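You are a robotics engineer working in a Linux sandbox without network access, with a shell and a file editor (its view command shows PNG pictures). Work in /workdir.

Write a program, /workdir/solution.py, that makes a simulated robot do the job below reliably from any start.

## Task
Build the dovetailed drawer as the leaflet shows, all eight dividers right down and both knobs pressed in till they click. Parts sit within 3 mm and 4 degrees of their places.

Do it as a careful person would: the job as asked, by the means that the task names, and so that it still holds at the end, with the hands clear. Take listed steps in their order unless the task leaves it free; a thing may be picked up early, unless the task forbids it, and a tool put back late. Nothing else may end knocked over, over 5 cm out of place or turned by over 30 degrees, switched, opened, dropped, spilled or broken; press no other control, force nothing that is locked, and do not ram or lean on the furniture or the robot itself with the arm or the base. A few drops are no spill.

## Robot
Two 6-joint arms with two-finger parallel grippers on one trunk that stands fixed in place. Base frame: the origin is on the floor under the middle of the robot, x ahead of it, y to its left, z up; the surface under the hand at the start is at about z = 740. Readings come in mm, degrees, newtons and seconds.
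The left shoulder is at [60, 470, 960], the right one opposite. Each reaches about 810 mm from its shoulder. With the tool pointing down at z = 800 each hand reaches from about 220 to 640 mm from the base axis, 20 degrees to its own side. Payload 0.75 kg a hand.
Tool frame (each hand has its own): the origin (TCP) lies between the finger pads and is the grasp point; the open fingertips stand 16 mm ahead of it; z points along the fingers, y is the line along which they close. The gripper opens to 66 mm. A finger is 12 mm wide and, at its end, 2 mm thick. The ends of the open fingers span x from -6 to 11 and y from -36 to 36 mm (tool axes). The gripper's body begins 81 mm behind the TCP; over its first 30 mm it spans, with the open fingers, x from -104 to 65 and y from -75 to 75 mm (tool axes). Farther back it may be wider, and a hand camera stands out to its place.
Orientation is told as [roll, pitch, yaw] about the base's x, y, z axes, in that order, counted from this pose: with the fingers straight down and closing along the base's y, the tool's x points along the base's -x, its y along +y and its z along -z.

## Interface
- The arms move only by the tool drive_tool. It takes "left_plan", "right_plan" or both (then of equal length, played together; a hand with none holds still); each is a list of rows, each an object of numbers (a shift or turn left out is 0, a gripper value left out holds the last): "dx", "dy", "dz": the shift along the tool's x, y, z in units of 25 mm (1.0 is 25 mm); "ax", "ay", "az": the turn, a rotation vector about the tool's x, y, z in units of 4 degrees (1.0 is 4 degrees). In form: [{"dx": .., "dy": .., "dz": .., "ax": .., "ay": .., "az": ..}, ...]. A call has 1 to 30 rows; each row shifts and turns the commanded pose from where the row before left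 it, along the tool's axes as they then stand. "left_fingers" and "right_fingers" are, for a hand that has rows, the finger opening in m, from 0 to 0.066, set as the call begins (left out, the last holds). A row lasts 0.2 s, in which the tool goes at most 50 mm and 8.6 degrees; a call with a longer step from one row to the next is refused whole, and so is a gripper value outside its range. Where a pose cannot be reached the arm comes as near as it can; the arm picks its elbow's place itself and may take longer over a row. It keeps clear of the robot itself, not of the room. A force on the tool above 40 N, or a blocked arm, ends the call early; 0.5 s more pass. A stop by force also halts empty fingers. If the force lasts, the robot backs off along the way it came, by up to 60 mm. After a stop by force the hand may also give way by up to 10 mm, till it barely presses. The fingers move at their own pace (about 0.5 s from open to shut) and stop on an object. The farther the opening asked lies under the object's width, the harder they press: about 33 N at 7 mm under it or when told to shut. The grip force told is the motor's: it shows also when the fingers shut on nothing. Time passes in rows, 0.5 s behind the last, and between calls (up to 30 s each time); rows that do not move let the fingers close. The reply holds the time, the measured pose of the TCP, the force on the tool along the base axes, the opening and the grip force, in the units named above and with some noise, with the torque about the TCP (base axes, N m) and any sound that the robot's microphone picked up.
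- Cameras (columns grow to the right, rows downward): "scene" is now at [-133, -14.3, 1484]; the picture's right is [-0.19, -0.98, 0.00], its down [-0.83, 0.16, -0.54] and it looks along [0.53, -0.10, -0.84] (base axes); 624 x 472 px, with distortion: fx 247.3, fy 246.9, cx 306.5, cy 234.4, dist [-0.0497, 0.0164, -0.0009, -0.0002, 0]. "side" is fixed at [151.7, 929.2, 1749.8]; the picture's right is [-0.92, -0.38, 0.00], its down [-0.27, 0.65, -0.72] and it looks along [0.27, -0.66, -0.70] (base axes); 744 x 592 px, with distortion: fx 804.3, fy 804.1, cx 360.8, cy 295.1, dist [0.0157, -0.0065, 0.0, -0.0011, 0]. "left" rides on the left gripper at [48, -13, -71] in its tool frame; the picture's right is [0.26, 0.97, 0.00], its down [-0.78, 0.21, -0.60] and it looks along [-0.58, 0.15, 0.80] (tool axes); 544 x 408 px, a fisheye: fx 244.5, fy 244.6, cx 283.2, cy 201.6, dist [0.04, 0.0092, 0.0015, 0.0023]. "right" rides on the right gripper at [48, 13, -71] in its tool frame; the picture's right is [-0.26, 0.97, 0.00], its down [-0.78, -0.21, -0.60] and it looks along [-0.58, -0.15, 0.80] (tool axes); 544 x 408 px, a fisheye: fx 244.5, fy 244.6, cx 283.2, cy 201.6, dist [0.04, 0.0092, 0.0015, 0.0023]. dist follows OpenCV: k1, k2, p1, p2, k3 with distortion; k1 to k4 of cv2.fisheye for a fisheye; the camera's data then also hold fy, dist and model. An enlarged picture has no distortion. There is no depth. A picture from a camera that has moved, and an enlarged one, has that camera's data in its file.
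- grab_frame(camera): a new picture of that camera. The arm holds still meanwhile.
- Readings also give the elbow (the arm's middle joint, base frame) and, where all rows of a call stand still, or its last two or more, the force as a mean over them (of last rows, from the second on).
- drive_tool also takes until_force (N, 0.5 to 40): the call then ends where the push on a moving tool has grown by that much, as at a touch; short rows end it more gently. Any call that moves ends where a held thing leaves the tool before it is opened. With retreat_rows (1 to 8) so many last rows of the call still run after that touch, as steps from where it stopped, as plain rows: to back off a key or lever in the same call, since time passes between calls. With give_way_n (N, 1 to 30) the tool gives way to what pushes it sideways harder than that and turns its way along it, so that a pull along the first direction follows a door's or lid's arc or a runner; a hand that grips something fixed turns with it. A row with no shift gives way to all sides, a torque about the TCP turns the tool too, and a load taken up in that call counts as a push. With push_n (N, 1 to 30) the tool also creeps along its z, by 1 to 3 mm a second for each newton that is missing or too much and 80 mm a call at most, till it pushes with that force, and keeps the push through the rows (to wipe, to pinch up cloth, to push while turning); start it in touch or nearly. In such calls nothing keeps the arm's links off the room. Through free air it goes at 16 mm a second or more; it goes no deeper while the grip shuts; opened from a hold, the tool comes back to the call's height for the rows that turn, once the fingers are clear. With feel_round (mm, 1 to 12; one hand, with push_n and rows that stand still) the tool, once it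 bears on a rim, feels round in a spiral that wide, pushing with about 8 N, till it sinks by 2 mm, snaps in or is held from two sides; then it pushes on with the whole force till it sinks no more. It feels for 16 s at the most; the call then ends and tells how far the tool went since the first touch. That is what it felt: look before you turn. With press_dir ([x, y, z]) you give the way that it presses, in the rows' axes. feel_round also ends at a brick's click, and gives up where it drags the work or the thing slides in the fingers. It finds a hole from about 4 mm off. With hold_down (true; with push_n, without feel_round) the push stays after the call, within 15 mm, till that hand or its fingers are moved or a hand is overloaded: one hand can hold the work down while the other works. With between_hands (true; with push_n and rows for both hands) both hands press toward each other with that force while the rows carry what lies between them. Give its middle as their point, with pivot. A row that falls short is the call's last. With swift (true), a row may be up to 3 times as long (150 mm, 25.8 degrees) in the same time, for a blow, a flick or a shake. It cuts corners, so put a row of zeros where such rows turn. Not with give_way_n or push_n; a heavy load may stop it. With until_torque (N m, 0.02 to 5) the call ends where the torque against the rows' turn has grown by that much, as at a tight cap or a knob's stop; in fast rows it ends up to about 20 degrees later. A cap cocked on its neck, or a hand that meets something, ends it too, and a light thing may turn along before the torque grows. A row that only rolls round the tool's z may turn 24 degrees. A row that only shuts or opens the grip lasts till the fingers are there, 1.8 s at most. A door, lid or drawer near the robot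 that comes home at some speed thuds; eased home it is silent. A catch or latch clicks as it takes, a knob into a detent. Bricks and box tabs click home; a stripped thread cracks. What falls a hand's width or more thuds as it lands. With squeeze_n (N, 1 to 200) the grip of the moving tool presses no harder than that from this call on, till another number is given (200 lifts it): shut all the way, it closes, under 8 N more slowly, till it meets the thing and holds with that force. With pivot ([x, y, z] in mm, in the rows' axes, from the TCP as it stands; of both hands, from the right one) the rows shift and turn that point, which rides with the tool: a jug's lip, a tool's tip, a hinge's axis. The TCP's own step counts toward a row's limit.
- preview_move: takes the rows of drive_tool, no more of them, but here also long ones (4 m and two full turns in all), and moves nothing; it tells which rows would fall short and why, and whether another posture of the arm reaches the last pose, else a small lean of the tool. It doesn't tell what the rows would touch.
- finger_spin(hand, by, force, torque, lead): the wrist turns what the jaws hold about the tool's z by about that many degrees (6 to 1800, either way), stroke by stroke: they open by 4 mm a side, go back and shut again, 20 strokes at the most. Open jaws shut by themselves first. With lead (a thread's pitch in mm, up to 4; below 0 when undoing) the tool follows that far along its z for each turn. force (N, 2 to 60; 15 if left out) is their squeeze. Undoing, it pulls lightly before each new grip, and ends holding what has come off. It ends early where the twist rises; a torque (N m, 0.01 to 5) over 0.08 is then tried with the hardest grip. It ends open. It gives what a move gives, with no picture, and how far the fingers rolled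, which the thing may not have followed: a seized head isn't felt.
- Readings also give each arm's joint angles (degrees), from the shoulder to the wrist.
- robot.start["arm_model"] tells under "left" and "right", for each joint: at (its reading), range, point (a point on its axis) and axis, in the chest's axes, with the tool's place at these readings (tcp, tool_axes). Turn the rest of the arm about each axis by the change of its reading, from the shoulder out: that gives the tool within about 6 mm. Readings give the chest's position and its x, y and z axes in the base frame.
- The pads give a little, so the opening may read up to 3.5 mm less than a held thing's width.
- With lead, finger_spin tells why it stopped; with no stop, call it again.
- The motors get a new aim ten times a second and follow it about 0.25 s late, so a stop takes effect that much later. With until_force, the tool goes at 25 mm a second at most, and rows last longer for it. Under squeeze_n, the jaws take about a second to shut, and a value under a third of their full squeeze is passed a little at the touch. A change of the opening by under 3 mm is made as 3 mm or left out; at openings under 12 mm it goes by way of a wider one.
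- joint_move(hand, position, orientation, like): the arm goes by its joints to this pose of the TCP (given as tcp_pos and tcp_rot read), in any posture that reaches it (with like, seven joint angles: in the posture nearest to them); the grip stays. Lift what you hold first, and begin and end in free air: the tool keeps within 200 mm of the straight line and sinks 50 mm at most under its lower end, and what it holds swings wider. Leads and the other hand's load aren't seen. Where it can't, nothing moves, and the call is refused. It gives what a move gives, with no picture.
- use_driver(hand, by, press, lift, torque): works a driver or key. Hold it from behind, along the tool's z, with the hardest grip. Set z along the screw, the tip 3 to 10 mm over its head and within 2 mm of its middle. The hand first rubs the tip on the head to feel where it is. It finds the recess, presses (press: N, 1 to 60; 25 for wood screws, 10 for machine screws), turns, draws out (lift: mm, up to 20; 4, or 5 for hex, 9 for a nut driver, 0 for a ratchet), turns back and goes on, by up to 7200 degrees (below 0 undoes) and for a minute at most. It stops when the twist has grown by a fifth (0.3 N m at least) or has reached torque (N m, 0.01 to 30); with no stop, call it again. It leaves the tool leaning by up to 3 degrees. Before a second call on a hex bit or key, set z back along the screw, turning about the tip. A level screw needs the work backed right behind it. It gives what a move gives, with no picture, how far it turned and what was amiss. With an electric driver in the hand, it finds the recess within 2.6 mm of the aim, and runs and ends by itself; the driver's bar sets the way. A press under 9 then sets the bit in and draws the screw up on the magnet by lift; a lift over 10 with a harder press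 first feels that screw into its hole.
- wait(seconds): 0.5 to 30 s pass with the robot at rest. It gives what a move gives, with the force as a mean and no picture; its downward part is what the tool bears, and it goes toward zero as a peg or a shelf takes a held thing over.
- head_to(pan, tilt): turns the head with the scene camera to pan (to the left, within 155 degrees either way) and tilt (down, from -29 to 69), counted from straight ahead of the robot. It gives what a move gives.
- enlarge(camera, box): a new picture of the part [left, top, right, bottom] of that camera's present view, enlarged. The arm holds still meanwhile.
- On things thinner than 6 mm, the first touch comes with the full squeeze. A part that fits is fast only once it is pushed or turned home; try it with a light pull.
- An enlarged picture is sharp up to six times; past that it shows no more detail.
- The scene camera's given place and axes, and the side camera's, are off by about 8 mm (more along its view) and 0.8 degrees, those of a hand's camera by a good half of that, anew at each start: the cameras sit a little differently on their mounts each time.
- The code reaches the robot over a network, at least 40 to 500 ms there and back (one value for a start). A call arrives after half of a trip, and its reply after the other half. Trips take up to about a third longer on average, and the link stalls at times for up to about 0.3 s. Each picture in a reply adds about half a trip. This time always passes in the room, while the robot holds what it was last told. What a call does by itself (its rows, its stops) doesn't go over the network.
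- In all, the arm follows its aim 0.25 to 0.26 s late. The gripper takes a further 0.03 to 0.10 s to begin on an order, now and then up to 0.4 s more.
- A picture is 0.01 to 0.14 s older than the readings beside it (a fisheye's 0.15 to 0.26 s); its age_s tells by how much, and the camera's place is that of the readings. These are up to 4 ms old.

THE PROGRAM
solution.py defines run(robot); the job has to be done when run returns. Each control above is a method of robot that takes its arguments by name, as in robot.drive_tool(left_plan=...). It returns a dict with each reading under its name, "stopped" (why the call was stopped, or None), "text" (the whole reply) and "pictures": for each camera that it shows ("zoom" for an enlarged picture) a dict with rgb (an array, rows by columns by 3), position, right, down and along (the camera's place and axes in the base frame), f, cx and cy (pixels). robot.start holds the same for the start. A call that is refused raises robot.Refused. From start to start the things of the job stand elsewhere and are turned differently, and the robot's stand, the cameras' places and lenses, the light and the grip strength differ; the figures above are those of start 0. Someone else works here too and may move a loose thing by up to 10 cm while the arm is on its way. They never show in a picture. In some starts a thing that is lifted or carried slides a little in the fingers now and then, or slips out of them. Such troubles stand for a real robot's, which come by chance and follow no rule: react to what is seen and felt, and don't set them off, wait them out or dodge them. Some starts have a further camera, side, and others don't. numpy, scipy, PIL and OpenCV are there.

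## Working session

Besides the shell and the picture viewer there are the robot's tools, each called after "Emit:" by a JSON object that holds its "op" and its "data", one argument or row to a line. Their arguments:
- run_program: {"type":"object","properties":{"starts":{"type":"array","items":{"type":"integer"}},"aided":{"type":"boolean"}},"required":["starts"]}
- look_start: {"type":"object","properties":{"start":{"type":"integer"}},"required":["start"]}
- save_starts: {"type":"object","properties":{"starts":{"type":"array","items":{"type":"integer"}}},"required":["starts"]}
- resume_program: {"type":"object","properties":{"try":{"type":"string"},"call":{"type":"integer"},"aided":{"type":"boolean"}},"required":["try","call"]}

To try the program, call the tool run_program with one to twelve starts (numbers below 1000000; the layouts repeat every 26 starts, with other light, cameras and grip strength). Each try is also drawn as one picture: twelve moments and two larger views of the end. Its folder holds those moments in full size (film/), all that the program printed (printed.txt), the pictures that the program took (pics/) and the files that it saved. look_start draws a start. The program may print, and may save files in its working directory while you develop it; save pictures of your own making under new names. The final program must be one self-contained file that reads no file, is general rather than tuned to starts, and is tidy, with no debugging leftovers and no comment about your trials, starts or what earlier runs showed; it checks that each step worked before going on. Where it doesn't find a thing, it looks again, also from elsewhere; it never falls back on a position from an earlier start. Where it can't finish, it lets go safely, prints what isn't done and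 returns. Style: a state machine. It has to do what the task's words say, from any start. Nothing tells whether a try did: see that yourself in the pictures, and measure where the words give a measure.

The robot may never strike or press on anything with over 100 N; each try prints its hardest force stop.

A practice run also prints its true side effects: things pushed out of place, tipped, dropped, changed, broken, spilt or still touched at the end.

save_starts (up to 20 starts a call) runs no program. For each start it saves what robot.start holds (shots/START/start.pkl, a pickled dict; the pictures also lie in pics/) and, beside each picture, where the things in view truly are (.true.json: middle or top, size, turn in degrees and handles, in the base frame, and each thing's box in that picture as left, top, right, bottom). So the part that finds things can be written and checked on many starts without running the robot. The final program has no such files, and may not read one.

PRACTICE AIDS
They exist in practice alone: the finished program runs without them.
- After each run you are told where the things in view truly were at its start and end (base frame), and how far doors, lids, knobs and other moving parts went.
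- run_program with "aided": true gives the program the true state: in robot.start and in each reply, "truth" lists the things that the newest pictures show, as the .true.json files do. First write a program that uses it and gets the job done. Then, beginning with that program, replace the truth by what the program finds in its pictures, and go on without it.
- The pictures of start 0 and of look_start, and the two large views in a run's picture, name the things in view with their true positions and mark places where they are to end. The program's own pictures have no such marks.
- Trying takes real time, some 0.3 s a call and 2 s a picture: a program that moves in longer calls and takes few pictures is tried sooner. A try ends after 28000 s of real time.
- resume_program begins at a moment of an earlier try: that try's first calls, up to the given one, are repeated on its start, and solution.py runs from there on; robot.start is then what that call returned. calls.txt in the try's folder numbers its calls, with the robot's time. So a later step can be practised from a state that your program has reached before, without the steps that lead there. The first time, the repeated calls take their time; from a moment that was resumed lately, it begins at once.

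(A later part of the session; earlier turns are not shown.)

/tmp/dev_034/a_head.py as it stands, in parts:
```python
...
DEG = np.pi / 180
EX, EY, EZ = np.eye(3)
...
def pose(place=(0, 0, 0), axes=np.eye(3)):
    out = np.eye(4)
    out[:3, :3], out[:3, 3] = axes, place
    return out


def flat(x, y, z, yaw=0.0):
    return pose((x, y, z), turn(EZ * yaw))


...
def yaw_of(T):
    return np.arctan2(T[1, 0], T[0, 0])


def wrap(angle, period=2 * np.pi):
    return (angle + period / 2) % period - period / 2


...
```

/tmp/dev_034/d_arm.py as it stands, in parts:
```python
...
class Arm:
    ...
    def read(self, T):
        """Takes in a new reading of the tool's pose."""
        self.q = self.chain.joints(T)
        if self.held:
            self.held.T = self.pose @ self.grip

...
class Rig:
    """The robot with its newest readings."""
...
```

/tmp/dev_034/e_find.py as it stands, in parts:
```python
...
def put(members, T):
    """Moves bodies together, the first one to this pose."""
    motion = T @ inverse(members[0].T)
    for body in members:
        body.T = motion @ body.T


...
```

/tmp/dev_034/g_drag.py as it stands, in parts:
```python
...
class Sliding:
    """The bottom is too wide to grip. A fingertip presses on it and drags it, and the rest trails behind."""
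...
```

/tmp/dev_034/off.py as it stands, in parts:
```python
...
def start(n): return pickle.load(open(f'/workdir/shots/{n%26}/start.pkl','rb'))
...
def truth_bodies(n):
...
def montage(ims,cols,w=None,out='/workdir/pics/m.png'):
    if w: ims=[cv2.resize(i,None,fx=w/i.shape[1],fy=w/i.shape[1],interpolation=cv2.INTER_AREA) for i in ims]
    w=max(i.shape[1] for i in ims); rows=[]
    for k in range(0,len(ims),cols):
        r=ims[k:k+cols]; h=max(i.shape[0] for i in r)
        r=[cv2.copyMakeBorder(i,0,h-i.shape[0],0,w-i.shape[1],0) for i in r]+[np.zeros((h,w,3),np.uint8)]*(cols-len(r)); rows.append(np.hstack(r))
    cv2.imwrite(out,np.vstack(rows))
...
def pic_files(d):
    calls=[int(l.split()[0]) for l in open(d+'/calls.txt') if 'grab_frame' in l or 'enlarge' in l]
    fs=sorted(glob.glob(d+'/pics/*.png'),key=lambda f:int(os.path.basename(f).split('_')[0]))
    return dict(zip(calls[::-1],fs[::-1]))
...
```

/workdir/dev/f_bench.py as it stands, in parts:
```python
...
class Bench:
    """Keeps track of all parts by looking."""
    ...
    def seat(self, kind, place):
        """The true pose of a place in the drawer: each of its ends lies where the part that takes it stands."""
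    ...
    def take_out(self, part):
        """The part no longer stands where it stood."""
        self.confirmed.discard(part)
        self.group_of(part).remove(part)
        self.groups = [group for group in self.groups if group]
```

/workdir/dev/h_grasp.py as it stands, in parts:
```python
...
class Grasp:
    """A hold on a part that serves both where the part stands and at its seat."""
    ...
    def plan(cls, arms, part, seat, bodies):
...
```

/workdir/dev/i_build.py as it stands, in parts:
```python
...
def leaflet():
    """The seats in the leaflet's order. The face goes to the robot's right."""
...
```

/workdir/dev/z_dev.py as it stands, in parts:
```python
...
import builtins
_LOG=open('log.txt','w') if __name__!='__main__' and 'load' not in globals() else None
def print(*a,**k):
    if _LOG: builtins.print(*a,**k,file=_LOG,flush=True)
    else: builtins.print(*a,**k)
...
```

Emit:
{"op": "run_program", "data": {
  "starts": [12,13,14,15,16,17,18,19,20,22]
}}

```text
start 12: the program ran to its end; ended at 452 s after 263 calls; force stops 0; side effects: drawer side0 is still touched; picture: runs/035_start12/film.png
truly, at the start (base frame, mm): oak drawer bottom middle [533.0, -14.0, 745.0], turned -163.0 degrees; dovetailed side middle [479.0, 146.0, 768.0], turned -74.0 degrees; dovetailed side middle [458.0, -166.0, 768.0], turned 85.0 degrees; ash back board middle [585.0, 432.0, 768.0], turned -177.0 degrees; walnut face board middle [502.0, -424.0, 768.0], turned -170.0 degrees; long divider middle [539.0, 330.0, 767.0], turned -8.0 degrees; long divider middle [534.0, 296.0, 767.0], turned -8.0 degrees; long divider middle [529.0, 261.0, 767.0], turned -8.0 degrees; short divider middle [445.0, -216.0, 767.0], turned 1.0 degrees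; short divider middle [446.0, -251.0, 767.0], turned 1.0 degrees; short divider middle [447.0, -286.0, 767.0], turned 1.0 degrees; short divider middle [447.0, -321.0, 767.0], turned 1.0 degrees; short divider middle [448.0, -356.0, 767.0], turned 1.0 degrees; turned knob middle [728.0, -266.0, 760.0], turned -97.0 degrees; turned knob middle [721.0, -325.0, 760.0], turned -97.0 degrees; wide grooved holder middle [447.0, -286.0, 749.0], turned -89.0 degrees
truly, at the end (base frame, mm): oak drawer bottom middle [338.0, -18.0, 745.0], turned 175.0 degrees; dovetailed side middle [207.0, -7.0, 768.0], turned -4.0 degrees; dovetailed side middle [459.0, -28.0, 768.0], turned 175.0 degrees; ash back board middle [585.0, 432.0, 768.0], turned -177.0 degrees; walnut face board middle [502.0, -424.0, 768.0], turned -170.0 degrees; long divider middle [539.0, 330.0, 767.0], turned -8.0 degrees; long divider middle [534.0, 296.0, 767.0], turned -8.0 degrees; long divider middle [529.0, 261.0, 767.0], turned -8.0 degrees; short divider middle [445.0, -216.0, 767.0], turned 1.0 degrees; short divider middle [446.0, -251.0, 767.0], turned 1.0 degrees; short divider middle [447.0, -286.0, 767.0], turned 1.0 degrees; short divider middle [447.0, -321.0, 767.0], turned 1.0 degrees; short divider middle [448.0, -356.0, 767.0], turned 1.0 degrees; turned knob middle [728.0, -266.0, 760.0], turned -97.0 degrees; turned knob middle [721.0, -325.0, 760.0], turned -97.0 degrees; wide grooved holder middle [447.0, -286.0, 749.0], turned -89.0 degrees
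END real 370 left 13 [('the near side', 4)]

start 13: the program ran to its end; ended at 417 s after 224 calls; force stops 0; side effects: drawer side0 is still touched; drawer side0 does not stay where it was left; picture: runs/035_start13/film.png
truly, at the start (base frame, mm): oak drawer bottom middle [507.0, -2.0, 745.0], turned 141.0 degrees; dovetailed side middle [526.0, 193.0, 768.0], turned -79.0 degrees; dovetailed side middle [529.0, -166.0, 768.0], turned 87.0 degrees; ash back board middle [640.0, 475.0, 768.0], turned 6.0 degrees; walnut face board middle [551.0, -457.0, 768.0], turned -174.0 degrees; long divider middle [512.0, 353.0, 767.0], turned -24.0 degrees; long divider middle [498.0, 321.0, 767.0], turned -24.0 degrees; long divider middle [483.0, 289.0, 767.0], turned -24.0 degrees; short divider middle [519.0, -218.0, 767.0], turned 4.0 degrees; short divider middle [521.0, -253.0, 767.0], turned 4.0 degrees; short divider middle [524.0, -288.0, 767.0], turned 4.0 degrees; short divider middle [526.0, -323.0, 767.0], turned 4.0 degrees; short divider middle [529.0, -358.0, 767.0], turned 4.0 degrees; turned knob middle [669.0, -302.0, 760.0], turned -85.0 degrees; turned knob middle [674.0, -362.0, 760.0], turned -85.0 degrees; narrow grooved holder middle [498.0, 321.0, 749.0], turned -114.0 degrees
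truly, at the end (base frame, mm): oak drawer bottom middle [342.0, -5.0, 745.0], turned 175.0 degrees; dovetailed side middle [204.0, 9.0, 795.0], turned -5.0 degrees; dovetailed side middle [462.0, -15.0, 768.0], turned 175.0 degrees; ash back board middle [640.0, 475.0, 768.0], turned 6.0 degrees; walnut face board middle [551.0, -457.0, 768.0], turned -174.0 degrees; long divider middle [512.0, 353.0, 767.0], turned -24.0 degrees; long divider middle [498.0, 321.0, 767.0], turned -24.0 degrees; long divider middle [483.0, 289.0, 767.0], turned -24.0 degrees; short divider middle [519.0, -218.0, 767.0], turned 4.0 degrees; short divider middle [521.0, -253.0, 767.0], turned 4.0 degrees; short divider middle [524.0, -288.0, 767.0], turned 4.0 degrees; short divider middle [526.0, -323.0, 767.0], turned 4.0 degrees; short divider middle [529.0, -358.0, 767.0], turned 4.0 degrees; turned knob middle [669.0, -302.0, 760.0], turned -85.0 degrees; turned knob middle [674.0, -362.0, 760.0], turned -85.0 degrees; narrow grooved holder middle [498.0, 321.0, 749.0], turned -114.0 degrees
END real 337 left 13 [('the near side', 4)]

start 14: the program ran to its end; ended at 1234 s after 616 calls; force stops 0; side effects: none; picture: runs/035_start14/film.png
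truly, at the start (base frame, mm): oak drawer bottom middle [486.0, 33.0, 745.0], turned 24.0 degrees; dovetailed side middle [499.0, 215.0, 768.0], turned -83.0 degrees; dovetailed side middle [533.0, -123.0, 768.0], turned 99.0 degrees; ash back board middle [428.0, 390.0, 768.0], turned 4.0 degrees; walnut face board middle [651.0, -416.0, 768.0], turned 178.0 degrees; long divider middle [594.0, 338.0, 767.0], turned 2.0 degrees; long divider middle [596.0, 303.0, 767.0], turned 2.0 degrees; long divider middle [597.0, 268.0, 767.0], turned 2.0 degrees; short divider middle [512.0, -218.0, 767.0], turned 5.0 degrees; short divider middle [515.0, -253.0, 767.0], turned 5.0 degrees; short divider middle [518.0, -288.0, 767.0], turned 5.0 degrees; short divider middle [521.0, -323.0, 767.0], turned 5.0 degrees; short divider middle [523.0, -358.0, 767.0], turned 5.0 degrees; turned knob middle [736.0, -286.0, 760.0], turned -88.0 degrees; turned knob middle [738.0, -346.0, 760.0], turned -88.0 degrees; wide grooved holder middle [518.0, -288.0, 749.0], turned -85.0 degrees
truly, at the end (base frame, mm): oak drawer bottom middle [368.0, 16.0, 745.0], turned -2.0 degrees; dovetailed side middle [247.0, 22.0, 768.0], turned -2.0 degrees; dovetailed side middle [489.0, 11.0, 768.0], turned 178.0 degrees; ash back board middle [372.0, 100.0, 768.0], turned 177.0 degrees; walnut face board middle [365.0, -68.0, 768.0], turned -2.0 degrees; long divider middle [370.0, 55.0, 770.0], turned 178.0 degrees; long divider middle [367.0, -23.0, 770.0], turned -2.0 degrees; long divider middle [368.0, 16.0, 770.0], turned -2.0 degrees; short divider middle [290.0, 20.0, 770.0], turned 88.0 degrees; short divider middle [329.0, 18.0, 770.0], turned 88.0 degrees; short divider middle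 [368.0, 16.0, 770.0], turned 88.0 degrees; short divider middle [407.0, 15.0, 770.0], turned 88.0 degrees; short divider middle [447.0, 13.0, 770.0], turned 88.0 degrees; turned knob middle [305.0, -82.0, 768.0], turned -2.0 degrees; turned knob middle [423.0, -88.0, 768.0], turned -2.0 degrees; wide grooved holder middle [517.0, -290.0, 749.0], turned -85.0 degrees
END real 1403 left 0 []

start 15: the program ran to its end; ended at 689 s after 369 calls; force stops 0; side effects: none; picture: runs/035_start15/film.png
truly, at the start (base frame, mm): oak drawer bottom middle [494.0, 62.0, 745.0], turned 18.0 degrees; dovetailed side middle [455.0, 226.0, 768.0], turned -109.0 degrees; dovetailed side middle [532.0, -95.0, 768.0], turned 102.0 degrees; ash back board middle [432.0, 498.0, 768.0], turned -170.0 degrees; walnut face board middle [584.0, -402.0, 768.0], turned -162.0 degrees; long divider middle [501.0, 384.0, 767.0], turned -12.0 degrees; long divider middle [494.0, 350.0, 767.0], turned -12.0 degrees; long divider middle [487.0, 316.0, 767.0], turned -12.0 degrees; short divider middle [477.0, -162.0, 767.0], turned -3.0 degrees; short divider middle [475.0, -197.0, 767.0], turned -3.0 degrees; short divider middle [473.0, -232.0, 767.0], turned -3.0 degrees; short divider middle [471.0, -267.0, 767.0], turned -3.0 degrees; short divider middle [470.0, -302.0, 767.0], turned -3.0 degrees; turned knob middle [685.0, -212.0, 760.0], turned -69.0 degrees; turned knob middle [707.0, -268.0, 760.0], turned -69.0 degrees; narrow grooved holder middle [494.0, 350.0, 749.0], turned -102.0 degrees
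truly, at the end (base frame, mm): oak drawer bottom middle [358.0, 18.0, 745.0], turned 4.0 degrees; dovetailed side middle [479.0, 27.0, 768.0], turned -176.0 degrees; dovetailed side middle [237.0, 9.0, 768.0], turned 4.0 degrees; ash back board middle [352.0, 101.0, 768.0], turned -176.0 degrees; walnut face board middle [364.0, -67.0, 768.0], turned 4.0 degrees; long divider middle [501.0, 384.0, 767.0], turned -12.0 degrees; long divider middle [494.0, 350.0, 767.0], turned -12.0 degrees; long divider middle [495.0, 315.0, 767.0], turned -12.0 degrees; short divider middle [477.0, -162.0, 767.0], turned -3.0 degrees; short divider middle [475.0, -197.0, 767.0], turned -3.0 degrees; short divider middle [473.0, -232.0, 767.0], turned -3.0 degrees; short divider middle [471.0, -267.0, 767.0], turned -3.0 degrees; short divider middle [470.0, -302.0, 767.0], turned -3.0 degrees; turned knob middle [424.0, -79.0, 768.0], turned 4.0 degrees; turned knob middle [307.0, -88.0, 768.0], turned 4.0 degrees; narrow grooved holder middle [494.0, 350.0, 749.0], turned -102.0 degrees
END real 648 left 8 [('the near side', 1), ('long divider 1', 4)]

start 16: the program ran to its end; ended at 574 s after 300 calls; force stops 0; side effects: none; picture: runs/035_start16/film.png
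truly, at the start (base frame, mm): oak drawer bottom middle [492.0, 3.0, 745.0], turned -11.0 degrees; dovetailed side middle [524.0, 152.0, 768.0], turned -90.0 degrees; dovetailed side middle [439.0, -162.0, 768.0], turned 87.0 degrees; ash back board middle [653.0, 431.0, 768.0], turned -177.0 degrees; walnut face board middle [615.0, -424.0, 768.0], turned -173.0 degrees; long divider middle [648.0, 350.0, 767.0], turned 0.0 degrees; long divider middle [648.0, 315.0, 767.0], turned 0.0 degrees; long divider middle [648.0, 280.0, 767.0], turned 0.0 degrees; short divider middle [545.0, -213.0, 767.0], turned 0.0 degrees; short divider middle [546.0, -248.0, 767.0], turned 0.0 degrees; short divider middle [546.0, -283.0, 767.0], turned 0.0 degrees; short divider middle [546.0, -318.0, 767.0], turned 0.0 degrees; short divider middle [547.0, -353.0, 767.0], turned 0.0 degrees; turned knob middle [715.0, -278.0, 760.0], turned -90.0 degrees; turned knob middle [715.0, -338.0, 760.0], turned -90.0 degrees; raised panel middle [315.0, 1030.0, 750.0], turned -90.0 degrees
truly, at the end (base frame, mm): oak drawer bottom middle [329.0, -29.0, 745.0], turned -5.0 degrees; dovetailed side middle [207.0, -21.0, 768.0], turned -4.0 degrees; dovetailed side middle [450.0, -39.0, 768.0], turned 175.0 degrees; ash back board middle [653.0, 431.0, 768.0], turned -177.0 degrees; walnut face board middle [615.0, -424.0, 768.0], turned -173.0 degrees; long divider middle [648.0, 350.0, 767.0], turned 0.0 degrees; long divider middle [648.0, 315.0, 767.0], turned 0.0 degrees; long divider middle [648.0, 280.0, 767.0], turned 0.0 degrees; short divider middle [545.0, -213.0, 767.0], turned 0.0 degrees; short divider middle [546.0, -248.0, 767.0], turned 0.0 degrees; short divider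 middle [546.0, -283.0, 767.0], turned 0.0 degrees; short divider middle [546.0, -318.0, 767.0], turned 0.0 degrees; short divider middle [547.0, -353.0, 767.0], turned 0.0 degrees; turned knob middle [715.0, -278.0, 760.0], turned -90.0 degrees; turned knob middle [715.0, -338.0, 760.0], turned -90.0 degrees; wide grooved holder middle [546.0, -283.0, 749.0], turned -90.0 degrees
END real 452 left 13 [('the near side', 5)]

start 17: the program ran to its end; ended at 1087 s after 575 calls; force stops 0; side effects: none; picture: runs/035_start17/film.png
truly, at the start (base frame, mm): oak drawer bottom middle [452.0, -3.0, 745.0], turned -82.0 degrees; dovetailed side middle [539.0, 157.0, 768.0], turned -87.0 degrees; dovetailed side middle [539.0, -196.0, 768.0], turned 95.0 degrees; ash back board middle [551.0, 419.0, 768.0], turned 152.0 degrees; walnut face board middle [418.0, -494.0, 768.0], turned -172.0 degrees; long divider middle [509.0, 280.0, 767.0], turned 5.0 degrees; long divider middle [512.0, 245.0, 767.0], turned 5.0 degrees; long divider middle [515.0, 210.0, 767.0], turned 5.0 degrees; short divider middle [470.0, -267.0, 767.0], turned -5.0 degrees; short divider middle [467.0, -302.0, 767.0], turned -5.0 degrees; short divider middle [463.0, -337.0, 767.0], turned -5.0 degrees; short divider middle [460.0, -372.0, 767.0], turned -5.0 degrees; short divider middle [457.0, -407.0, 767.0], turned -5.0 degrees; turned knob middle [662.0, -286.0, 760.0], turned -73.0 degrees; turned knob middle [680.0, -343.0, 760.0], turned -73.0 degrees; narrow grooved holder middle [512.0, 245.0, 749.0], turned -85.0 degrees
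truly, at the end (base frame, mm): oak drawer bottom middle [368.0, -30.0, 745.0], turned -4.0 degrees; dovetailed side middle [247.0, -22.0, 768.0], turned -4.0 degrees; dovetailed side middle [489.0, -38.0, 768.0], turned 176.0 degrees; ash back board middle [373.0, 53.0, 768.0], turned 176.0 degrees; walnut face board middle [362.0, -115.0, 768.0], turned -4.0 degrees; long divider middle [368.0, -30.0, 770.0], turned -4.0 degrees; long divider middle [370.0, 9.0, 770.0], turned -4.0 degrees; long divider middle [365.0, -69.0, 770.0], turned -4.0 degrees; short divider middle [470.0, -267.0, 767.0], turned -5.0 degrees; short divider middle [467.0, -302.0, 767.0], turned -5.0 degrees; short divider middle [459.0, -334.0, 767.0], turned -5.0 degrees; short divider middle [460.0, -372.0, 767.0], turned -5.0 degrees; short divider middle [447.0, -36.0, 770.0], turned -94.0 degrees; turned knob middle [420.0, -136.0, 768.0], turned -4.0 degrees; turned knob middle [302.0, -128.0, 768.0], turned -4.0 degrees; wide grooved holder middle [463.0, -337.0, 749.0], turned -95.0 degrees
END real 1144 left 4 [('the near side', 1), ('short divider 2', 4)]

start 18: the program ran to its end; ended at 1151 s after 624 calls; force stops 0; side effects: none; picture: runs/035_start18/film.png
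truly, at the start (base frame, mm): oak drawer bottom middle [523.0, 8.0, 745.0], turned -131.0 degrees; dovetailed side middle [600.0, 210.0, 768.0], turned -90.0 degrees; dovetailed side middle [554.0, -166.0, 768.0], turned 91.0 degrees; ash back board middle [568.0, 518.0, 768.0], turned -154.0 degrees; walnut face board middle [560.0, -438.0, 768.0], turned 178.0 degrees; long divider middle [625.0, 369.0, 767.0], turned 16.0 degrees; long divider middle [635.0, 336.0, 767.0], turned 16.0 degrees; long divider middle [645.0, 302.0, 767.0], turned 16.0 degrees; short divider middle [469.0, -214.0, 767.0], turned 7.0 degrees; short divider middle [473.0, -249.0, 767.0], turned 7.0 degrees; short divider middle [478.0, -284.0, 767.0], turned 7.0 degrees; short divider middle [482.0, -318.0, 767.0], turned 7.0 degrees; short divider middle [487.0, -353.0, 767.0], turned 7.0 degrees; turned knob middle [696.0, -305.0, 760.0], turned -116.0 degrees; turned knob middle [670.0, -359.0, 760.0], turned -116.0 degrees; narrow grooved holder middle [635.0, 336.0, 749.0], turned -74.0 degrees
truly, at the end (base frame, mm): oak drawer bottom middle [365.0, 4.0, 745.0], turned -180.0 degrees; dovetailed side middle [486.0, 4.0, 768.0], turned -180.0 degrees; dovetailed side middle [243.0, 3.0, 768.0], turned 0.0 degrees; ash back board middle [364.0, 88.0, 768.0], turned -180.0 degrees; walnut face board middle [365.0, -82.0, 768.0], turned 0.0 degrees; long divider middle [365.0, -35.0, 770.0], turned 0.0 degrees; long divider middle [365.0, 4.0, 770.0], turned 0.0 degrees; long divider middle [365.0, 43.0, 770.0], turned 0.0 degrees; short divider middle [443.0, 4.0, 770.0], turned 90.0 degrees; short divider middle [404.0, 4.0, 770.0], turned -90.0 degrees; short divider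 middle [364.0, 4.0, 770.0], turned 90.0 degrees; short divider middle [325.0, 4.0, 770.0], turned 90.0 degrees; short divider middle [286.0, 3.0, 770.0], turned -90.0 degrees; turned knob middle [306.0, -99.0, 768.0], turned 0.0 degrees; turned knob middle [424.0, -98.0, 768.0], turned 0.0 degrees; wide grooved holder middle [478.0, -285.0, 749.0], turned -83.0 degrees
END real 1405 left 0 [('knob 2', 1)]

start 19: the program ran to its end; ended at 163 s after 79 calls; force stops 0; side effects: none; picture: runs/035_start19/film.png
truly, at the start (base frame, mm): oak drawer bottom middle [528.0, 86.0, 745.0], turned 32.0 degrees; dovetailed side middle [561.0, 253.0, 768.0], turned -92.0 degrees; dovetailed side middle [618.0, -152.0, 768.0], turned 89.0 degrees; ash back board middle [722.0, 470.0, 768.0], turned 175.0 degrees; walnut face board middle [548.0, -367.0, 768.0], turned 178.0 degrees; long divider middle [491.0, 366.0, 767.0], turned 1.0 degrees; long divider middle [491.0, 331.0, 767.0], turned 1.0 degrees; long divider middle [492.0, 296.0, 767.0], turned 1.0 degrees; short divider middle [382.0, -106.0, 767.0], turned 6.0 degrees; short divider middle [386.0, -141.0, 767.0], turned 6.0 degrees; short divider middle [390.0, -176.0, 767.0], turned 6.0 degrees; short divider middle [394.0, -210.0, 767.0], turned 6.0 degrees; short divider middle [398.0, -245.0, 767.0], turned 6.0 degrees; turned knob middle [555.0, -244.0, 760.0], turned -90.0 degrees; turned knob middle [555.0, -304.0, 760.0], turned -90.0 degrees; wide grooved holder middle [390.0, -176.0, 749.0], turned -84.0 degrees
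truly, at the end (base frame, mm): oak drawer bottom middle [380.0, 81.0, 745.0], turned 11.0 degrees; dovetailed side middle [500.0, 104.0, 768.0], turned -169.0 degrees; dovetailed side middle [618.0, -152.0, 768.0], turned 89.0 degrees; ash back board middle [722.0, 470.0, 768.0], turned 175.0 degrees; walnut face board middle [548.0, -367.0, 768.0], turned 178.0 degrees; long divider middle [491.0, 366.0, 767.0], turned 1.0 degrees; long divider middle [491.0, 331.0, 767.0], turned 1.0 degrees; long divider middle [492.0, 296.0, 767.0], turned 1.0 degrees; short divider middle [382.0, -106.0, 767.0], turned 6.0 degrees; short divider middle [386.0, -141.0, 767.0], turned 6.0 degrees; short divider middle [390.0, -176.0, 767.0], turned 6.0 degrees; short divider middle [394.0, -210.0, 767.0], turned 6.0 degrees; short divider middle [398.0, -245.0, 767.0], turned 6.0 degrees; turned knob middle [555.0, -244.0, 760.0], turned -90.0 degrees; turned knob middle [555.0, -304.0, 760.0], turned -90.0 degrees; narrow grooved holder middle [491.0, 331.0, 749.0], turned -89.0 degrees
END real 169 left 13 [('the near side', 4)]

start 20: the program ran to its end; ended at 1147 s after 672 calls; force stops 0; side effects: none; picture: runs/035_start20/film.png
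truly, at the start (base frame, mm): oak drawer bottom middle [432.0, -37.0, 745.0], turned 36.0 degrees; dovetailed side middle [540.0, 143.0, 768.0], turned -94.0 degrees; dovetailed side middle [580.0, -210.0, 768.0], turned 79.0 degrees; ash back board middle [511.0, 376.0, 768.0], turned -14.0 degrees; walnut face board middle [545.0, -500.0, 768.0], turned -176.0 degrees; long divider middle [511.0, 282.0, 767.0], turned -12.0 degrees; long divider middle [504.0, 247.0, 767.0], turned -12.0 degrees; long divider middle [497.0, 213.0, 767.0], turned -12.0 degrees; short divider middle [408.0, -277.0, 767.0], turned 4.0 degrees; short divider middle [411.0, -312.0, 767.0], turned 4.0 degrees; short divider middle [413.0, -346.0, 767.0], turned 4.0 degrees; short divider middle [415.0, -381.0, 767.0], turned 4.0 degrees; short divider middle [417.0, -416.0, 767.0], turned 4.0 degrees; turned knob middle [716.0, -304.0, 760.0], turned -70.0 degrees; turned knob middle [736.0, -361.0, 760.0], turned -70.0 degrees; wide grooved holder middle [413.0, -346.0, 749.0], turned -86.0 degrees
truly, at the end (base frame, mm): oak drawer bottom middle [368.0, -26.0, 745.0], turned 5.0 degrees; dovetailed side middle [247.0, -36.0, 768.0], turned 5.0 degrees; dovetailed side middle [489.0, -16.0, 768.0], turned -175.0 degrees; ash back board middle [361.0, 59.0, 768.0], turned -175.0 degrees; walnut face board middle [375.0, -110.0, 768.0], turned 5.0 degrees; long divider middle [364.0, 12.0, 770.0], turned -175.0 degrees; long divider middle [367.0, -27.0, 770.0], turned 5.0 degrees; long divider middle [371.0, -65.0, 770.0], turned 5.0 degrees; short divider middle [289.0, -33.0, 770.0], turned -85.0 degrees; short divider middle [367.0, -27.0, 770.0], turned 95.0 degrees;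 short divider middle [328.0, -30.0, 770.0], turned -85.0 degrees; short divider middle [407.0, -24.0, 770.0], turned 95.0 degrees; short divider middle [446.0, -20.0, 770.0], turned 95.0 degrees; turned knob middle [435.0, -122.0, 768.0], turned 5.0 degrees; turned knob middle [317.0, -132.0, 768.0], turned 5.0 degrees; wide grooved holder middle [413.0, -346.0, 749.0], turned -86.0 degrees
END real 1459 left 0 [('short divider 5', 1), ('short divider 4', 1)]

start 22: the program ran to its end; ended at 1454 s after 784 calls; force stops 0; side effects: none; picture: runs/035_start22/film.png
truly, at the start (base frame, mm): oak drawer bottom middle [472.0, -31.0, 745.0], turned 9.0 degrees; dovetailed side middle [502.0, 129.0, 768.0], turned -86.0 degrees; dovetailed side middle [483.0, -197.0, 768.0], turned 92.0 degrees; ash back board middle [586.0, 436.0, 768.0], turned 27.0 degrees; walnut face board middle [615.0, -484.0, 768.0], turned 176.0 degrees; long divider middle [510.0, 295.0, 767.0], turned 12.0 degrees; long divider middle [518.0, 261.0, 767.0], turned 12.0 degrees; long divider middle [525.0, 227.0, 767.0], turned 12.0 degrees; short divider middle [526.0, -275.0, 767.0], turned -5.0 degrees; short divider middle [523.0, -310.0, 767.0], turned -5.0 degrees; short divider middle [519.0, -344.0, 767.0], turned -5.0 degrees; short divider middle [516.0, -379.0, 767.0], turned -5.0 degrees; short divider middle [513.0, -414.0, 767.0], turned -5.0 degrees; turned knob middle [692.0, -320.0, 760.0], turned -107.0 degrees; turned knob middle [675.0, -377.0, 760.0], turned -107.0 degrees; narrow grooved holder middle [518.0, 261.0, 749.0], turned -78.0 degrees
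truly, at the end (base frame, mm): oak drawer bottom middle [354.0, 5.0, 745.0], turned 7.0 degrees; dovetailed side middle [475.0, 19.0, 768.0], turned -173.0 degrees; dovetailed side middle [234.0, -10.0, 768.0], turned 7.0 degrees; ash back board middle [344.0, 87.0, 768.0], turned -173.0 degrees; walnut face board middle [364.0, -79.0, 768.0], turned 7.0 degrees; long divider middle [358.0, -34.0, 770.0], turned 7.0 degrees; long divider middle [354.0, 5.0, 770.0], turned 7.0 degrees; long divider middle [349.0, 43.0, 770.0], turned 7.0 degrees; short divider middle [432.0, 14.0, 770.0], turned 97.0 degrees; short divider middle [393.0, 9.0, 770.0], turned 97.0 degrees; short divider middle [354.0, 4.0, 770.0], turned -83.0 degrees; short divider middle [315.0, 0.0, 770.0], turned -83.0 degrees; short divider middle [275.0, -5.0, 770.0], turned 97.0 degrees; turned knob middle [307.0, -102.0, 768.0], turned 7.0 degrees; turned knob middle [425.0, -88.0, 768.0], turned 7.0 degrees; wide grooved holder middle [519.0, -346.0, 749.0], turned -95.0 degrees
END real 1687 left 0 [('the near side', 1), ('short divider 5', 1), ('short divider 2', 1), ('long divider 3', 1), ('knob 2', 1)]
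```

```bash
cd /workdir; for s in 12 13 16; do echo == $s; grep "checked\|FAILED\|^the " runs/035_start$s/log.txt | cut -c1-120 | head -9; done; echo == 19; tail -22 runs/035_start19/log.txt | cut -c1-150
```

```text
== 12
checked the far side [-0.1 -8.0  0.0  0.0  0.0 -0.0] [ 0.0  0.0]  -> push_wall
checked the far side [-0.0  0.3  0.0  0.0  0.0 -0.0] [ 0.0  0.0]  -> None
checked the near side [ 1.2 -7.8  0.0  0.0  0.0 -0.0] [ 0.0  0.0]  -> push_wall
checked the near side [ 1.5 -1.7  0.0  0.0  0.0  0.9] [ 0.0  0.0]  -> push_wall
checked the near side [ 1.4 -1.7  0.0  0.0  0.0  0.8] [ 0.0  0.0]  -> push_wall
checked the near side [ 1.4 -1.5  0.0  0.0  0.0  0.9] [ 0.0  0.0]  -> push_wall
the near side: it is not at its seat
checked the near side [ 1.1 -7.5  0.0  0.0  0.0  0.3] [ 0.0  0.0]  -> push_wall
checked the near side [ 1.6 -1.6  0.0  0.0  0.0  0.9] [ 0.0  0.0]  -> push_wall
== 13
checked the far side [ -0.5 -10.2   0.0   0.0   0.0  -0.3] [ 0.0  0.0]  -> push_wall
checked the far side [ 0.0  0.2  0.0  0.0  0.0  0.0] [ 0.0  0.0]  -> None
checked the near side [ 0.0 -7.5  0.0  0.0  0.0 -0.3] [ 0.0  0.0]  -> push_wall
checked the near side [ 0.8 -1.3  0.0  0.0  0.0  0.9] [ 0.0  0.0]  -> push_wall
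checked the near side [ 0.8 -1.3  0.0  0.0  0.0  0.8] [ 0.0  0.0]  -> push_wall
checked the near side [ 0.8 -1.3  0.0  0.0  0.0  0.9] [ 0.0  0.0]  -> push_wall
the near side: it is not at its seat
checked the near side [-1.2 -8.3  0.0  0.0  0.0  0.1] [ 0.0  0.0]  -> push_wall
checked the near side [-1.5 -1.5  0.0  0.0  0.0 -0.9] [ 0.0  0.0]  -> push_wall
== 16
checked the far side [ 0.8 -8.4  0.0  0.0  0.0  0.0] [ 0.0  0.0]  -> push_wall
checked the far side [ 0.2 -0.0  0.0  0.0  0.0 -0.0] [ 0.0  0.0]  -> None
checked the near side [ 0.7 -8.4  0.0  0.0  0.0 -0.2] [ 0.0  0.0]  -> push_wall
checked the near side [ 1.0 -1.5  0.0  0.0  0.0  0.8] [ 0.0  0.0]  -> push_wall
checked the near side [ 0.9 -1.2  0.0  0.0  0.0  0.8] [ 0.0  0.0]  -> push_wall
checked the near side [ 0.8 -1.3 -0.0  0.0  0.0  0.8] [-0.0 -0.0]  -> push_wall
the near side: it is not at its seat
checked the near side [ 0.7 -8.1  0.0  0.0  0.0 -0.1] [ 0.0  0.0]  -> push_wall
checked the near side [ 1.1 -1.4 -0.0  0.0  0.0  0.8] [-0.0 -0.0]  -> push_wall
== 19
[61] check the far side t=128 real=113
  look 61 corr [ 0.2 -0.2  0.4  0.0 -0.1 -0.0] sup 0.80 0.81 part 0.81/653 pl 0.78 foc 0.72  3s
checked the far side [ 0.6 -0.6  0.0  0.0  0.0  1.0] [ 0.0  0.0]  -> None
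[63] choose the near side t=128 real=116
the near side: no hand can take it
[63] recover the near side t=128 real=116
  move 64 l 1 miss [ 2.0  1.1  2.4 -0.0 -0.1  0.2] F [-13.0  10.0   1.0] w 66.1 
[65] survey the near side t=132 real=119
  move 66 l 27 miss [-0.8 -0.1  1.6 -0.1 -0.2 -0.1] F [ 3.0 -0.0 -5.0] w 66.1 
[69] choose the near side t=138 real=135
the near side: no hand can take it
[69] recover the near side t=138 real=135
  move 70 l 1 miss [-0.7  0.2  2.3  0.1 -0.2  0.1] F [ 3.0  0.0 -4.0] w 66.1 
[71] survey the near side t=150 real=139
[74] choose the near side t=150 real=152
the near side: no hand can take it
[74] recover the near side t=150 real=152
  move 75 l 1 miss [ 0.5  0.5  2.2  0.0 -0.3 -0.0] F [ 5.0  0.0 -1.0] w 66.1 
[76] survey the near side t=162 real=156
[79] choose the near side t=162 real=168
the near side: no hand can take it
END real 169
```

```bash
cd /workdir; echo == 15; awk '/choose long divider 1/{f=1} f{print}' runs/035_start15/log.txt | grep -v "^  move" | cut -c1-170 | head -24; echo == 17;  awk '/choose short divider 2/{f=1} f{print}' runs/035_start17/log.txt | grep -v "^  move" | cut -c1-170 | head -24; for s in 18 20 22; do echo == $s; grep "FAILED\|^the \|^knob\|^long\|^short" runs/035_start$s/log.txt | cut -c1-120 | head -9; done
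```

```text
== 15
[328] choose long divider 1 t=593 real=548
[328] reach long divider 1 t=593 real=549
  grasp left tilt -10 at 20 open 24/24 cost 0.9
  look 332 corr [ 0.0 -0.6 -0.2 -0.0 -0.1 -0.1] sup 0.62 0.73 part 0.61/472 pl 0.58 foc 0.60  2s
[334] take long divider 1 t=611 real=562
  look 335 corr [-0.1 -0.6 -0.2 -0.0 -0.0  0.0] sup 0.61 part 0.53/238 pl 0.52 foc 0.60  1s
   STOP 339 stopped in row 9 (left hand): the held thing left the tool; the commanded pose is now the measured one
   NOTE 339 stopped in row 9 (left hand) the held thing left the tool; the commanded pose is now the measured one
long divider 1: the left arm was stopped: stopped in row 9 (left hand): the held thing left the tool; the commanded pose is now the measured one
[339] recover long divider 1 t=620 real=569
[341] survey long divider 1 t=622 real=571
[345] choose long divider 1 t=627 real=584
[345] reach long divider 1 t=627 real=585
  grasp left tilt -10 at 20 open 24/24 cost 0.9
  look 347 FAILED the long is not where it should be 0.20173874519744445
long divider 1: the long is not where it should be
[349] recover long divider 1 t=642 real=596
[351] survey long divider 1 t=645 real=597
[355] choose long divider 1 t=650 real=611
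[355] reach long divider 1 t=650 real=612
  grasp left tilt -10 at 20 open 24/24 cost 0.9
  look 357 FAILED the long is not where it should be 0.19732443076723505
long divider 1: the long is not where it should be
[359] recover long divider 1 t=666 real=623
== 17
[529] choose short divider 2 t=948 real=1001
[529] reach short divider 2 t=948 real=1006
  grasp right tilt 5 at -16 open 24/24 cost 0.3
  look 532 corr [ 0.5  0.0 -0.1  0.1  0.0  0.0] sup 0.74 0.74 part 0.67/241 pl 0.58 foc 0.70  2s
[534] take short divider 2 t=968 real=1021
  look 535 corr [-0.1  0.1 -0.3 -0.1  0.0  0.0] sup 0.76 part 0.66/136 pl 0.58 foc 0.60  1s
   STOP 539 stopped in row 6 (right hand): the held thing left the tool; the commanded pose is now the measured one
   NOTE 539 stopped in row 6 (right hand) the held thing left the tool; the commanded pose is now the measured one
short divider 2: the right arm was stopped: stopped in row 6 (right hand): the held thing left the tool; the commanded pose is now the measured one
[539] recover short divider 2 t=976 real=1029
[541] survey short divider 2 t=978 real=1030
[546] choose short divider 2 t=988 real=1047
[546] reach short divider 2 t=988 real=1052
  grasp right tilt 5 at -16 open 24/20 cost 0.4
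  look 549 FAILED the short is not where it should be 0.19427089529951544
short divider 2: the short is not where it should be
[551] recover short divider 2 t=1012 real=1069
[553] survey short divider 2 t=1015 real=1070
[558] choose short divider 2 t=1025 real=1087
[558] reach short divider 2 t=1025 real=1092
  grasp right tilt 5 at -16 open 24/20 cost 0.4
  look 561 FAILED the short is not where it should be 0.22543173380096798
short divider 2: the short is not where it should be
[563] recover short divider 2 t=1049 real=1107
== 18
knob 2: the right arm was stopped: out of reach
== 20
short divider 4: one end stands on the rim
short divider 5: one end stands on the rim
== 22
the near side: it is not at its seat
knob 2: the fingers have missed it
long divider 3: it stands on the rim
short divider 2: it sticks on the way down
short divider 5: one end stands on the rim
```

```bash
cd /workdir; cat > /tmp/a.py <<'E'
exec(open('/workdir/dev/off.py').read())
ims=[]
for d,ns in (('035_start15',(334,348,349)),('035_start17',(534,550,551))):
    d='/workdir/runs/'+d
    pf=pic_files(d)
    for n in ns: ims.append(cv2.imread(pf[n]))
montage(ims,3,560)
E
python /tmp/a.py; grep -n -A3 "^339 \|^539 " runs/035_start15/calls.txt | cut -c1-300 | head; grep -B3 -A2 "STOP 339" runs/035_start15/log.txt | cut -c1-150;  grep -A3 "STOP 539" runs/035_start17/log.txt | cut -c1-150; grep -A3 "STOP 37" runs/034_start10/log.txt | cut -c1-150
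```

```text
339:339 620.1 s drive_tool
340-340 621.2 s drive_tool
341-341 622.1 s joint_move
342-342 626.6 s drive_tool
  move 335 l 3 miss [ 1.3  0.1  1.5 -0.2 -0.2 -0.1] F [ 2.0 -0.0  4.0] w 23.5 
  look 335 corr [-0.1 -0.6 -0.2 -0.0 -0.0  0.0] sup 0.61 part 0.53/238 pl 0.52 foc 0.60  1s
  move 337 l 4 miss [ 0.0  0.7 -0.3 -0.1 -0.2 -0.1] F [ 2.0 -1.0  5.0] w 23.5 
   STOP 339 stopped in row 9 (left hand): the held thing left the tool; the commanded pose is now the measured one
   NOTE 339 stopped in row 9 (left hand) the held thing left the tool; the commanded pose is now the measured one
  move 339 l 8 miss [-0.0  0.3 -1.2  0.0 -0.1  0.3] F [ 2.0 -1.0 -0.0] w 0.0  off [-149.3 -326.8   67.8    0.2   -0.0  164.4]
   STOP 539 stopped in row 6 (right hand): the held thing left the tool; the commanded pose is now the measured one
   NOTE 539 stopped in row 6 (right hand) the held thing left the tool; the commanded pose is now the measured one
  move 539 r 8 miss [ -0.5   0.6 -20.0  -0.0   0.2  -0.1] F [ 1.0  1.0  0.0] w 0.0  off [-299.7  -75.6   49.0    0.1    0.1  -91.6]
short divider 2: the right arm was stopped: stopped in row 6 (right hand): the held thing left the tool; the commanded pose is now the measured one
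   STOP 37 stopped in row 7 (left hand): the held thing left the tool; the commanded pose is now the measured one
   NOTE 37 stopped in row 7 (left hand) the held thing left the tool; the commanded pose is now the measured one
  move 37 l 9 miss [ -0.2  -0.2 -27.7   0.1   0.1  -0.1] F [-0.0 -0.0  0.0] w 0.0  off [105.8  -5.6  52.3   0.0  -0.1  77.6]
the far side: the left arm was stopped: stopped in row 7 (left hand): the held thing left the tool; the commanded pose is now the measured one
```

View /workdir/pics/m.png

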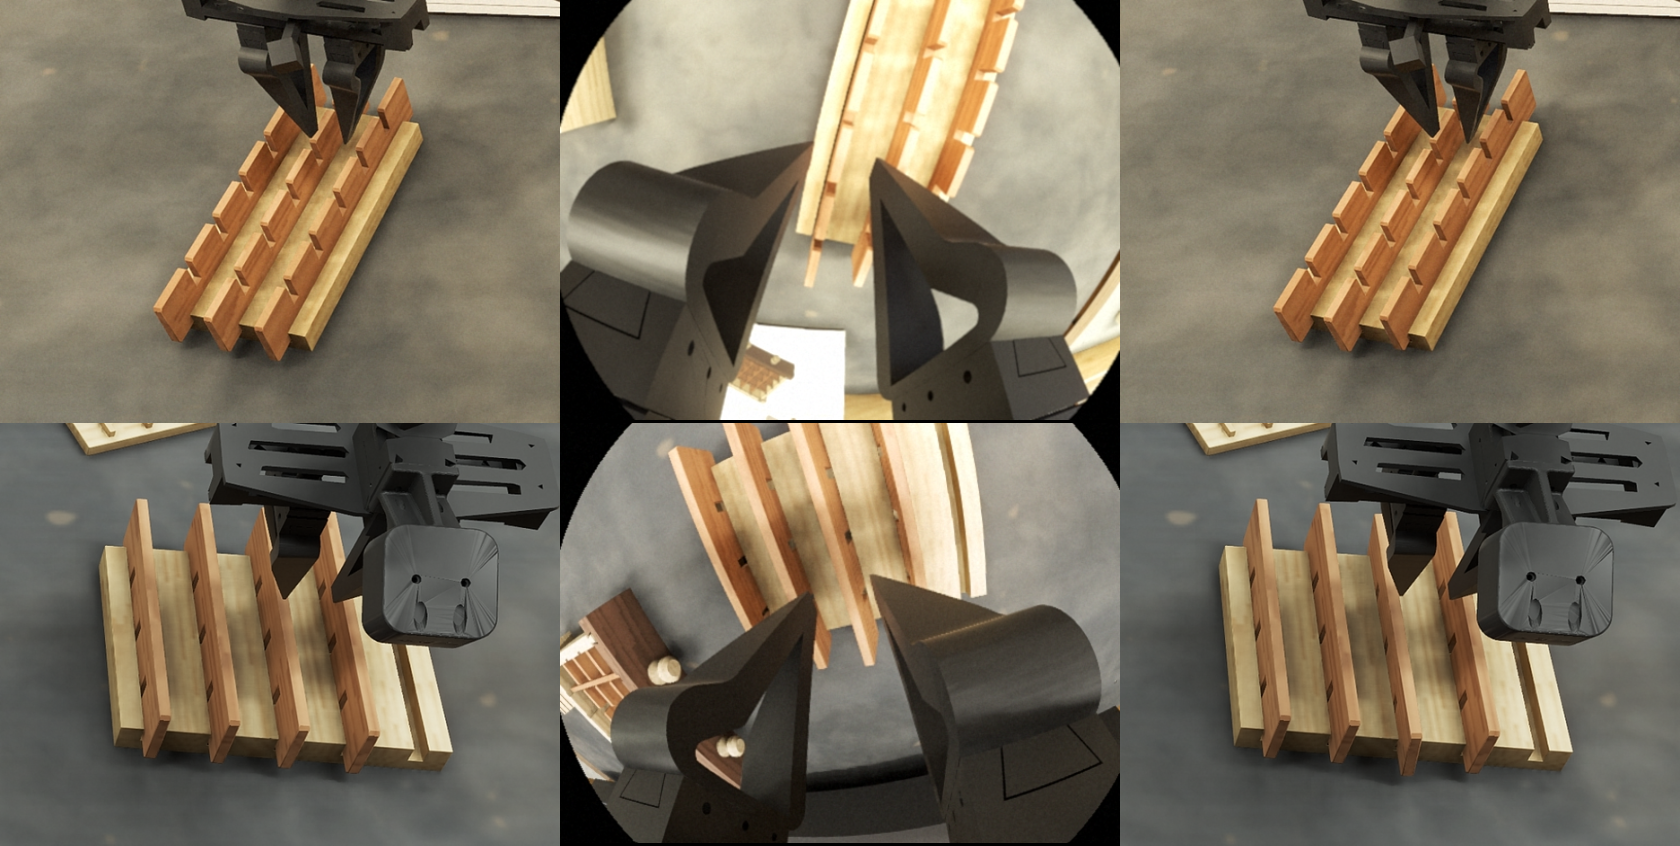

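```bash
cd /workdir
cat > /tmp/plan.py <<'E'
exec(open('/workdir/dev/off.py').read())
class Fake:
    def __init__(s,n): s.start=start(n)
def world(n):
    rig=Rig(Fake(n)); b=Bench(rig); tb=truth_bodies(n)
    for g in b.groups:
        t=next(x for x in tb if x.kind==g[0].kind); tb.remove(t); put(g,t.T)
    return rig,b
def slide(b):
    k=0
    while k<12:
        s=Sliding(b); d=s.plan()
        if d is None: break
        b.bottom.T=d[2]; k+=1
    b.bottom.T=flat(*b.bottom.T[:3,3],wrap(yaw_of(b.bottom.T),np.pi)); return k,s.cost
if __name__=='__main__':
  for n in range(int(sys.argv[1]),26,2):
    rig,b=world(n); k,c=slide(b); out='%2d drags %d cost %4.1f site %3.0f %4.0f %3.0f |'%(n,k,c,*b.bottom.T[:2,3],yaw_of(b.bottom.T)/DEG)
    J=leaflet()
    def cost(p,j):
        g=Grasp.plan(rig.arms,p,b.seat(j.kind,j.place),b.bodies); return g.cost if g else 99
    for i,j in enumerate(J):
        parts=[p for p in b.bodies if p.kind==j.kind and p not in b.built]
        if i in(0,4):
            M=[[cost(p,jj) for p in parts] for jj in J[i:i+2]]
            p=parts[int(M[0][1]+M[1][0]<M[0][0]+M[1][1])]; out+=' [%2.0f %2.0f/%2.0f %2.0f]'%(M[0][0],M[1][1],M[0][1],M[1][0])
        else:
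            cs=[cost(p,j) for p in parts]; p=parts[np.argmin(cs)]
            if i not in(1,5): out+=' %2.0f'%min(cs)
        p.T=b.seat(j.kind,j.place); b.take_out(p); p.place=j.place; b.built.append(p)
        if i<2: put(b.built,pose(-EX*6)@b.bottom.T)
    print(out,flush=True)
E
(timeout 570 python /tmp/plan.py 0 > /tmp/o0 & timeout 570 python /tmp/plan.py 1 > /tmp/o1; wait); sort -n /tmp/o0 /tmp/o1
```

```text
 0 drags 2 cost  0.0 site 383  -17  -0 | [ 4  1/ 2  3]  0  0 [ 4  3/ 3  4]  2  1  0  1  1  0  0  0
 1 drags 2 cost  0.7 site 381   10   4 | [ 2  0/ 4  0]  0  0 [ 1  1/ 1  1]  1  0  0  2  1  0  0  0
 2 drags 1 cost  0.1 site 383  -24  -2 | [ 4  0/ 2  0]  0  0 [ 7  8/ 8  7]  3  1  0  1  0  0  0  0
 3 drags 4 cost  0.0 site 383  -15   1 | [ 3  0/ 3  2]  0  0 [ 1  0/ 0  1]  2  1  0  1  1  0  0  0
 4 drags 1 cost  0.0 site 383  -14  -0 | [ 3  0/ 3  0]  0  1 [ 1  1/ 1  1]  2  1  0  1  1  0  0  0
 5 drags 4 cost  0.0 site 383  -14  -1 | [ 4  1/ 2  0]  0  0 [ 1  0/ 0  1]  2  1  0  1  1  0  0  0
 6 drags 2 cost  0.9 site 381   14   4 | [ 2  1/ 4  0]  1  1 [24  5/ 6 11]  1  0  0  3  1  1  0  0
 7 drags 1 cost  0.6 site 382   12   3 | [ 2 18/ 4  0]  0  0 [ 0  0/ 0  0]  1  0  0  2  1  1  0  0
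 8 drags 2 cost  0.1 site 383   -7  -2 | [ 4  0/ 2  1]  0  0 [ 1  1/ 1  1]  2  1  0  1  1  0  0  0
 9 drags 1 cost  0.9 site 383   15   4 | [ 2 14/ 5  9]  0  0 [ 2  3/ 3  2]  1  0  0  3  1  1  0  0
10 drags 1 cost  0.3 site 380  -19   3 | [ 3  1/ 3  2]  0  0 [ 2  7/ 7  2]  3  1  0  1  1  0  0  0
11 drags 1 cost  0.6 site 383   17  -1 | [ 2  1/ 4  0]  0  0 [ 2  4/ 4  2]  1  0  0  2  1  1  0  0
12 drags 1 cost  0.2 site 384  -32  -2 | [ 5  0/ 2  0]  0  0 [ 4  6/ 7  3]  3  1  0  1  0  0  0  0
13 drags 1 cost  2.6 site 378  -37  -9 | [12  0/ 1  0]  1  0 [ 1  2/ 2  1]  3  1  0  0  0  0  0  0
14 drags 2 cost  0.1 site 382   -0   1 | [ 3  1/ 3  0]  0  1 [ 4  5/ 5  4]  2  1  0  1  1  0  0  0
15 drags 1 cost  1.8 site 381   29   5 | [ 1  2/ 7  0]  0  0 [ 3  3/ 3  3]  1  0  0  5  1  1  0  0
16 drags 1 cost  0.4 site 383  -34  -3 | [ 6  0/ 2  1]  1  0 [ 3  4/ 4  3]  3  1  1  1  0  0  0  0
17 drags 3 cost  0.1 site 383  -26  -2 | [ 5  0/ 2  1]  0  0 [ 2  1/ 1  2]  3  1  0  1  0  0  0  0
18 drags 2 cost  0.0 site 383  -16   1 | [ 3  1/ 3  2]  0  0 [ 2  4/ 4  2]  2  1  1  1  1  0  0  0
19 drags 1 cost  5.2 site 379   73   7 | [ 1 99/35  0]  2  0 [ 1  0/ 1  0]  0  0  0 28  6  2  1  1
20 drags 2 cost  0.0 site 383  -15   1 | [ 3  1/ 3  1]  0  0 [ 4  3/ 3  4]  2  1  0  1  1  0  0  0
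21 drags 2 cost  0.8 site 383   23   1 | [ 2  8/ 4  0]  0  0 [ 4  9/ 9  4]  1  0  0  3  1  1  0  0
22 drags 1 cost  0.3 site 383    1   2 | [ 3  0/ 3  0]  0  0 [ 1  2/ 2  1]  2  1  0  2  1  0  0  0
23 drags 1 cost  0.0 site 384  -16   0 | [ 4  0/ 2  4]  0  0 [ 1  1/ 1  1]  2  1  0  1  1  0  0  0
24 drags 2 cost  3.2 site 384   65   1 | [ 1  1/ 8  0]  0  3 [ 7 99/99  7]  0  0  0 13  4  2  1  1
25 drags 1 cost  1.4 site 378   21  -4 | [ 5  3/ 3  0]  0  0 [ 1  1/ 1  1]  1  0  0  2  1  1  0  0
```

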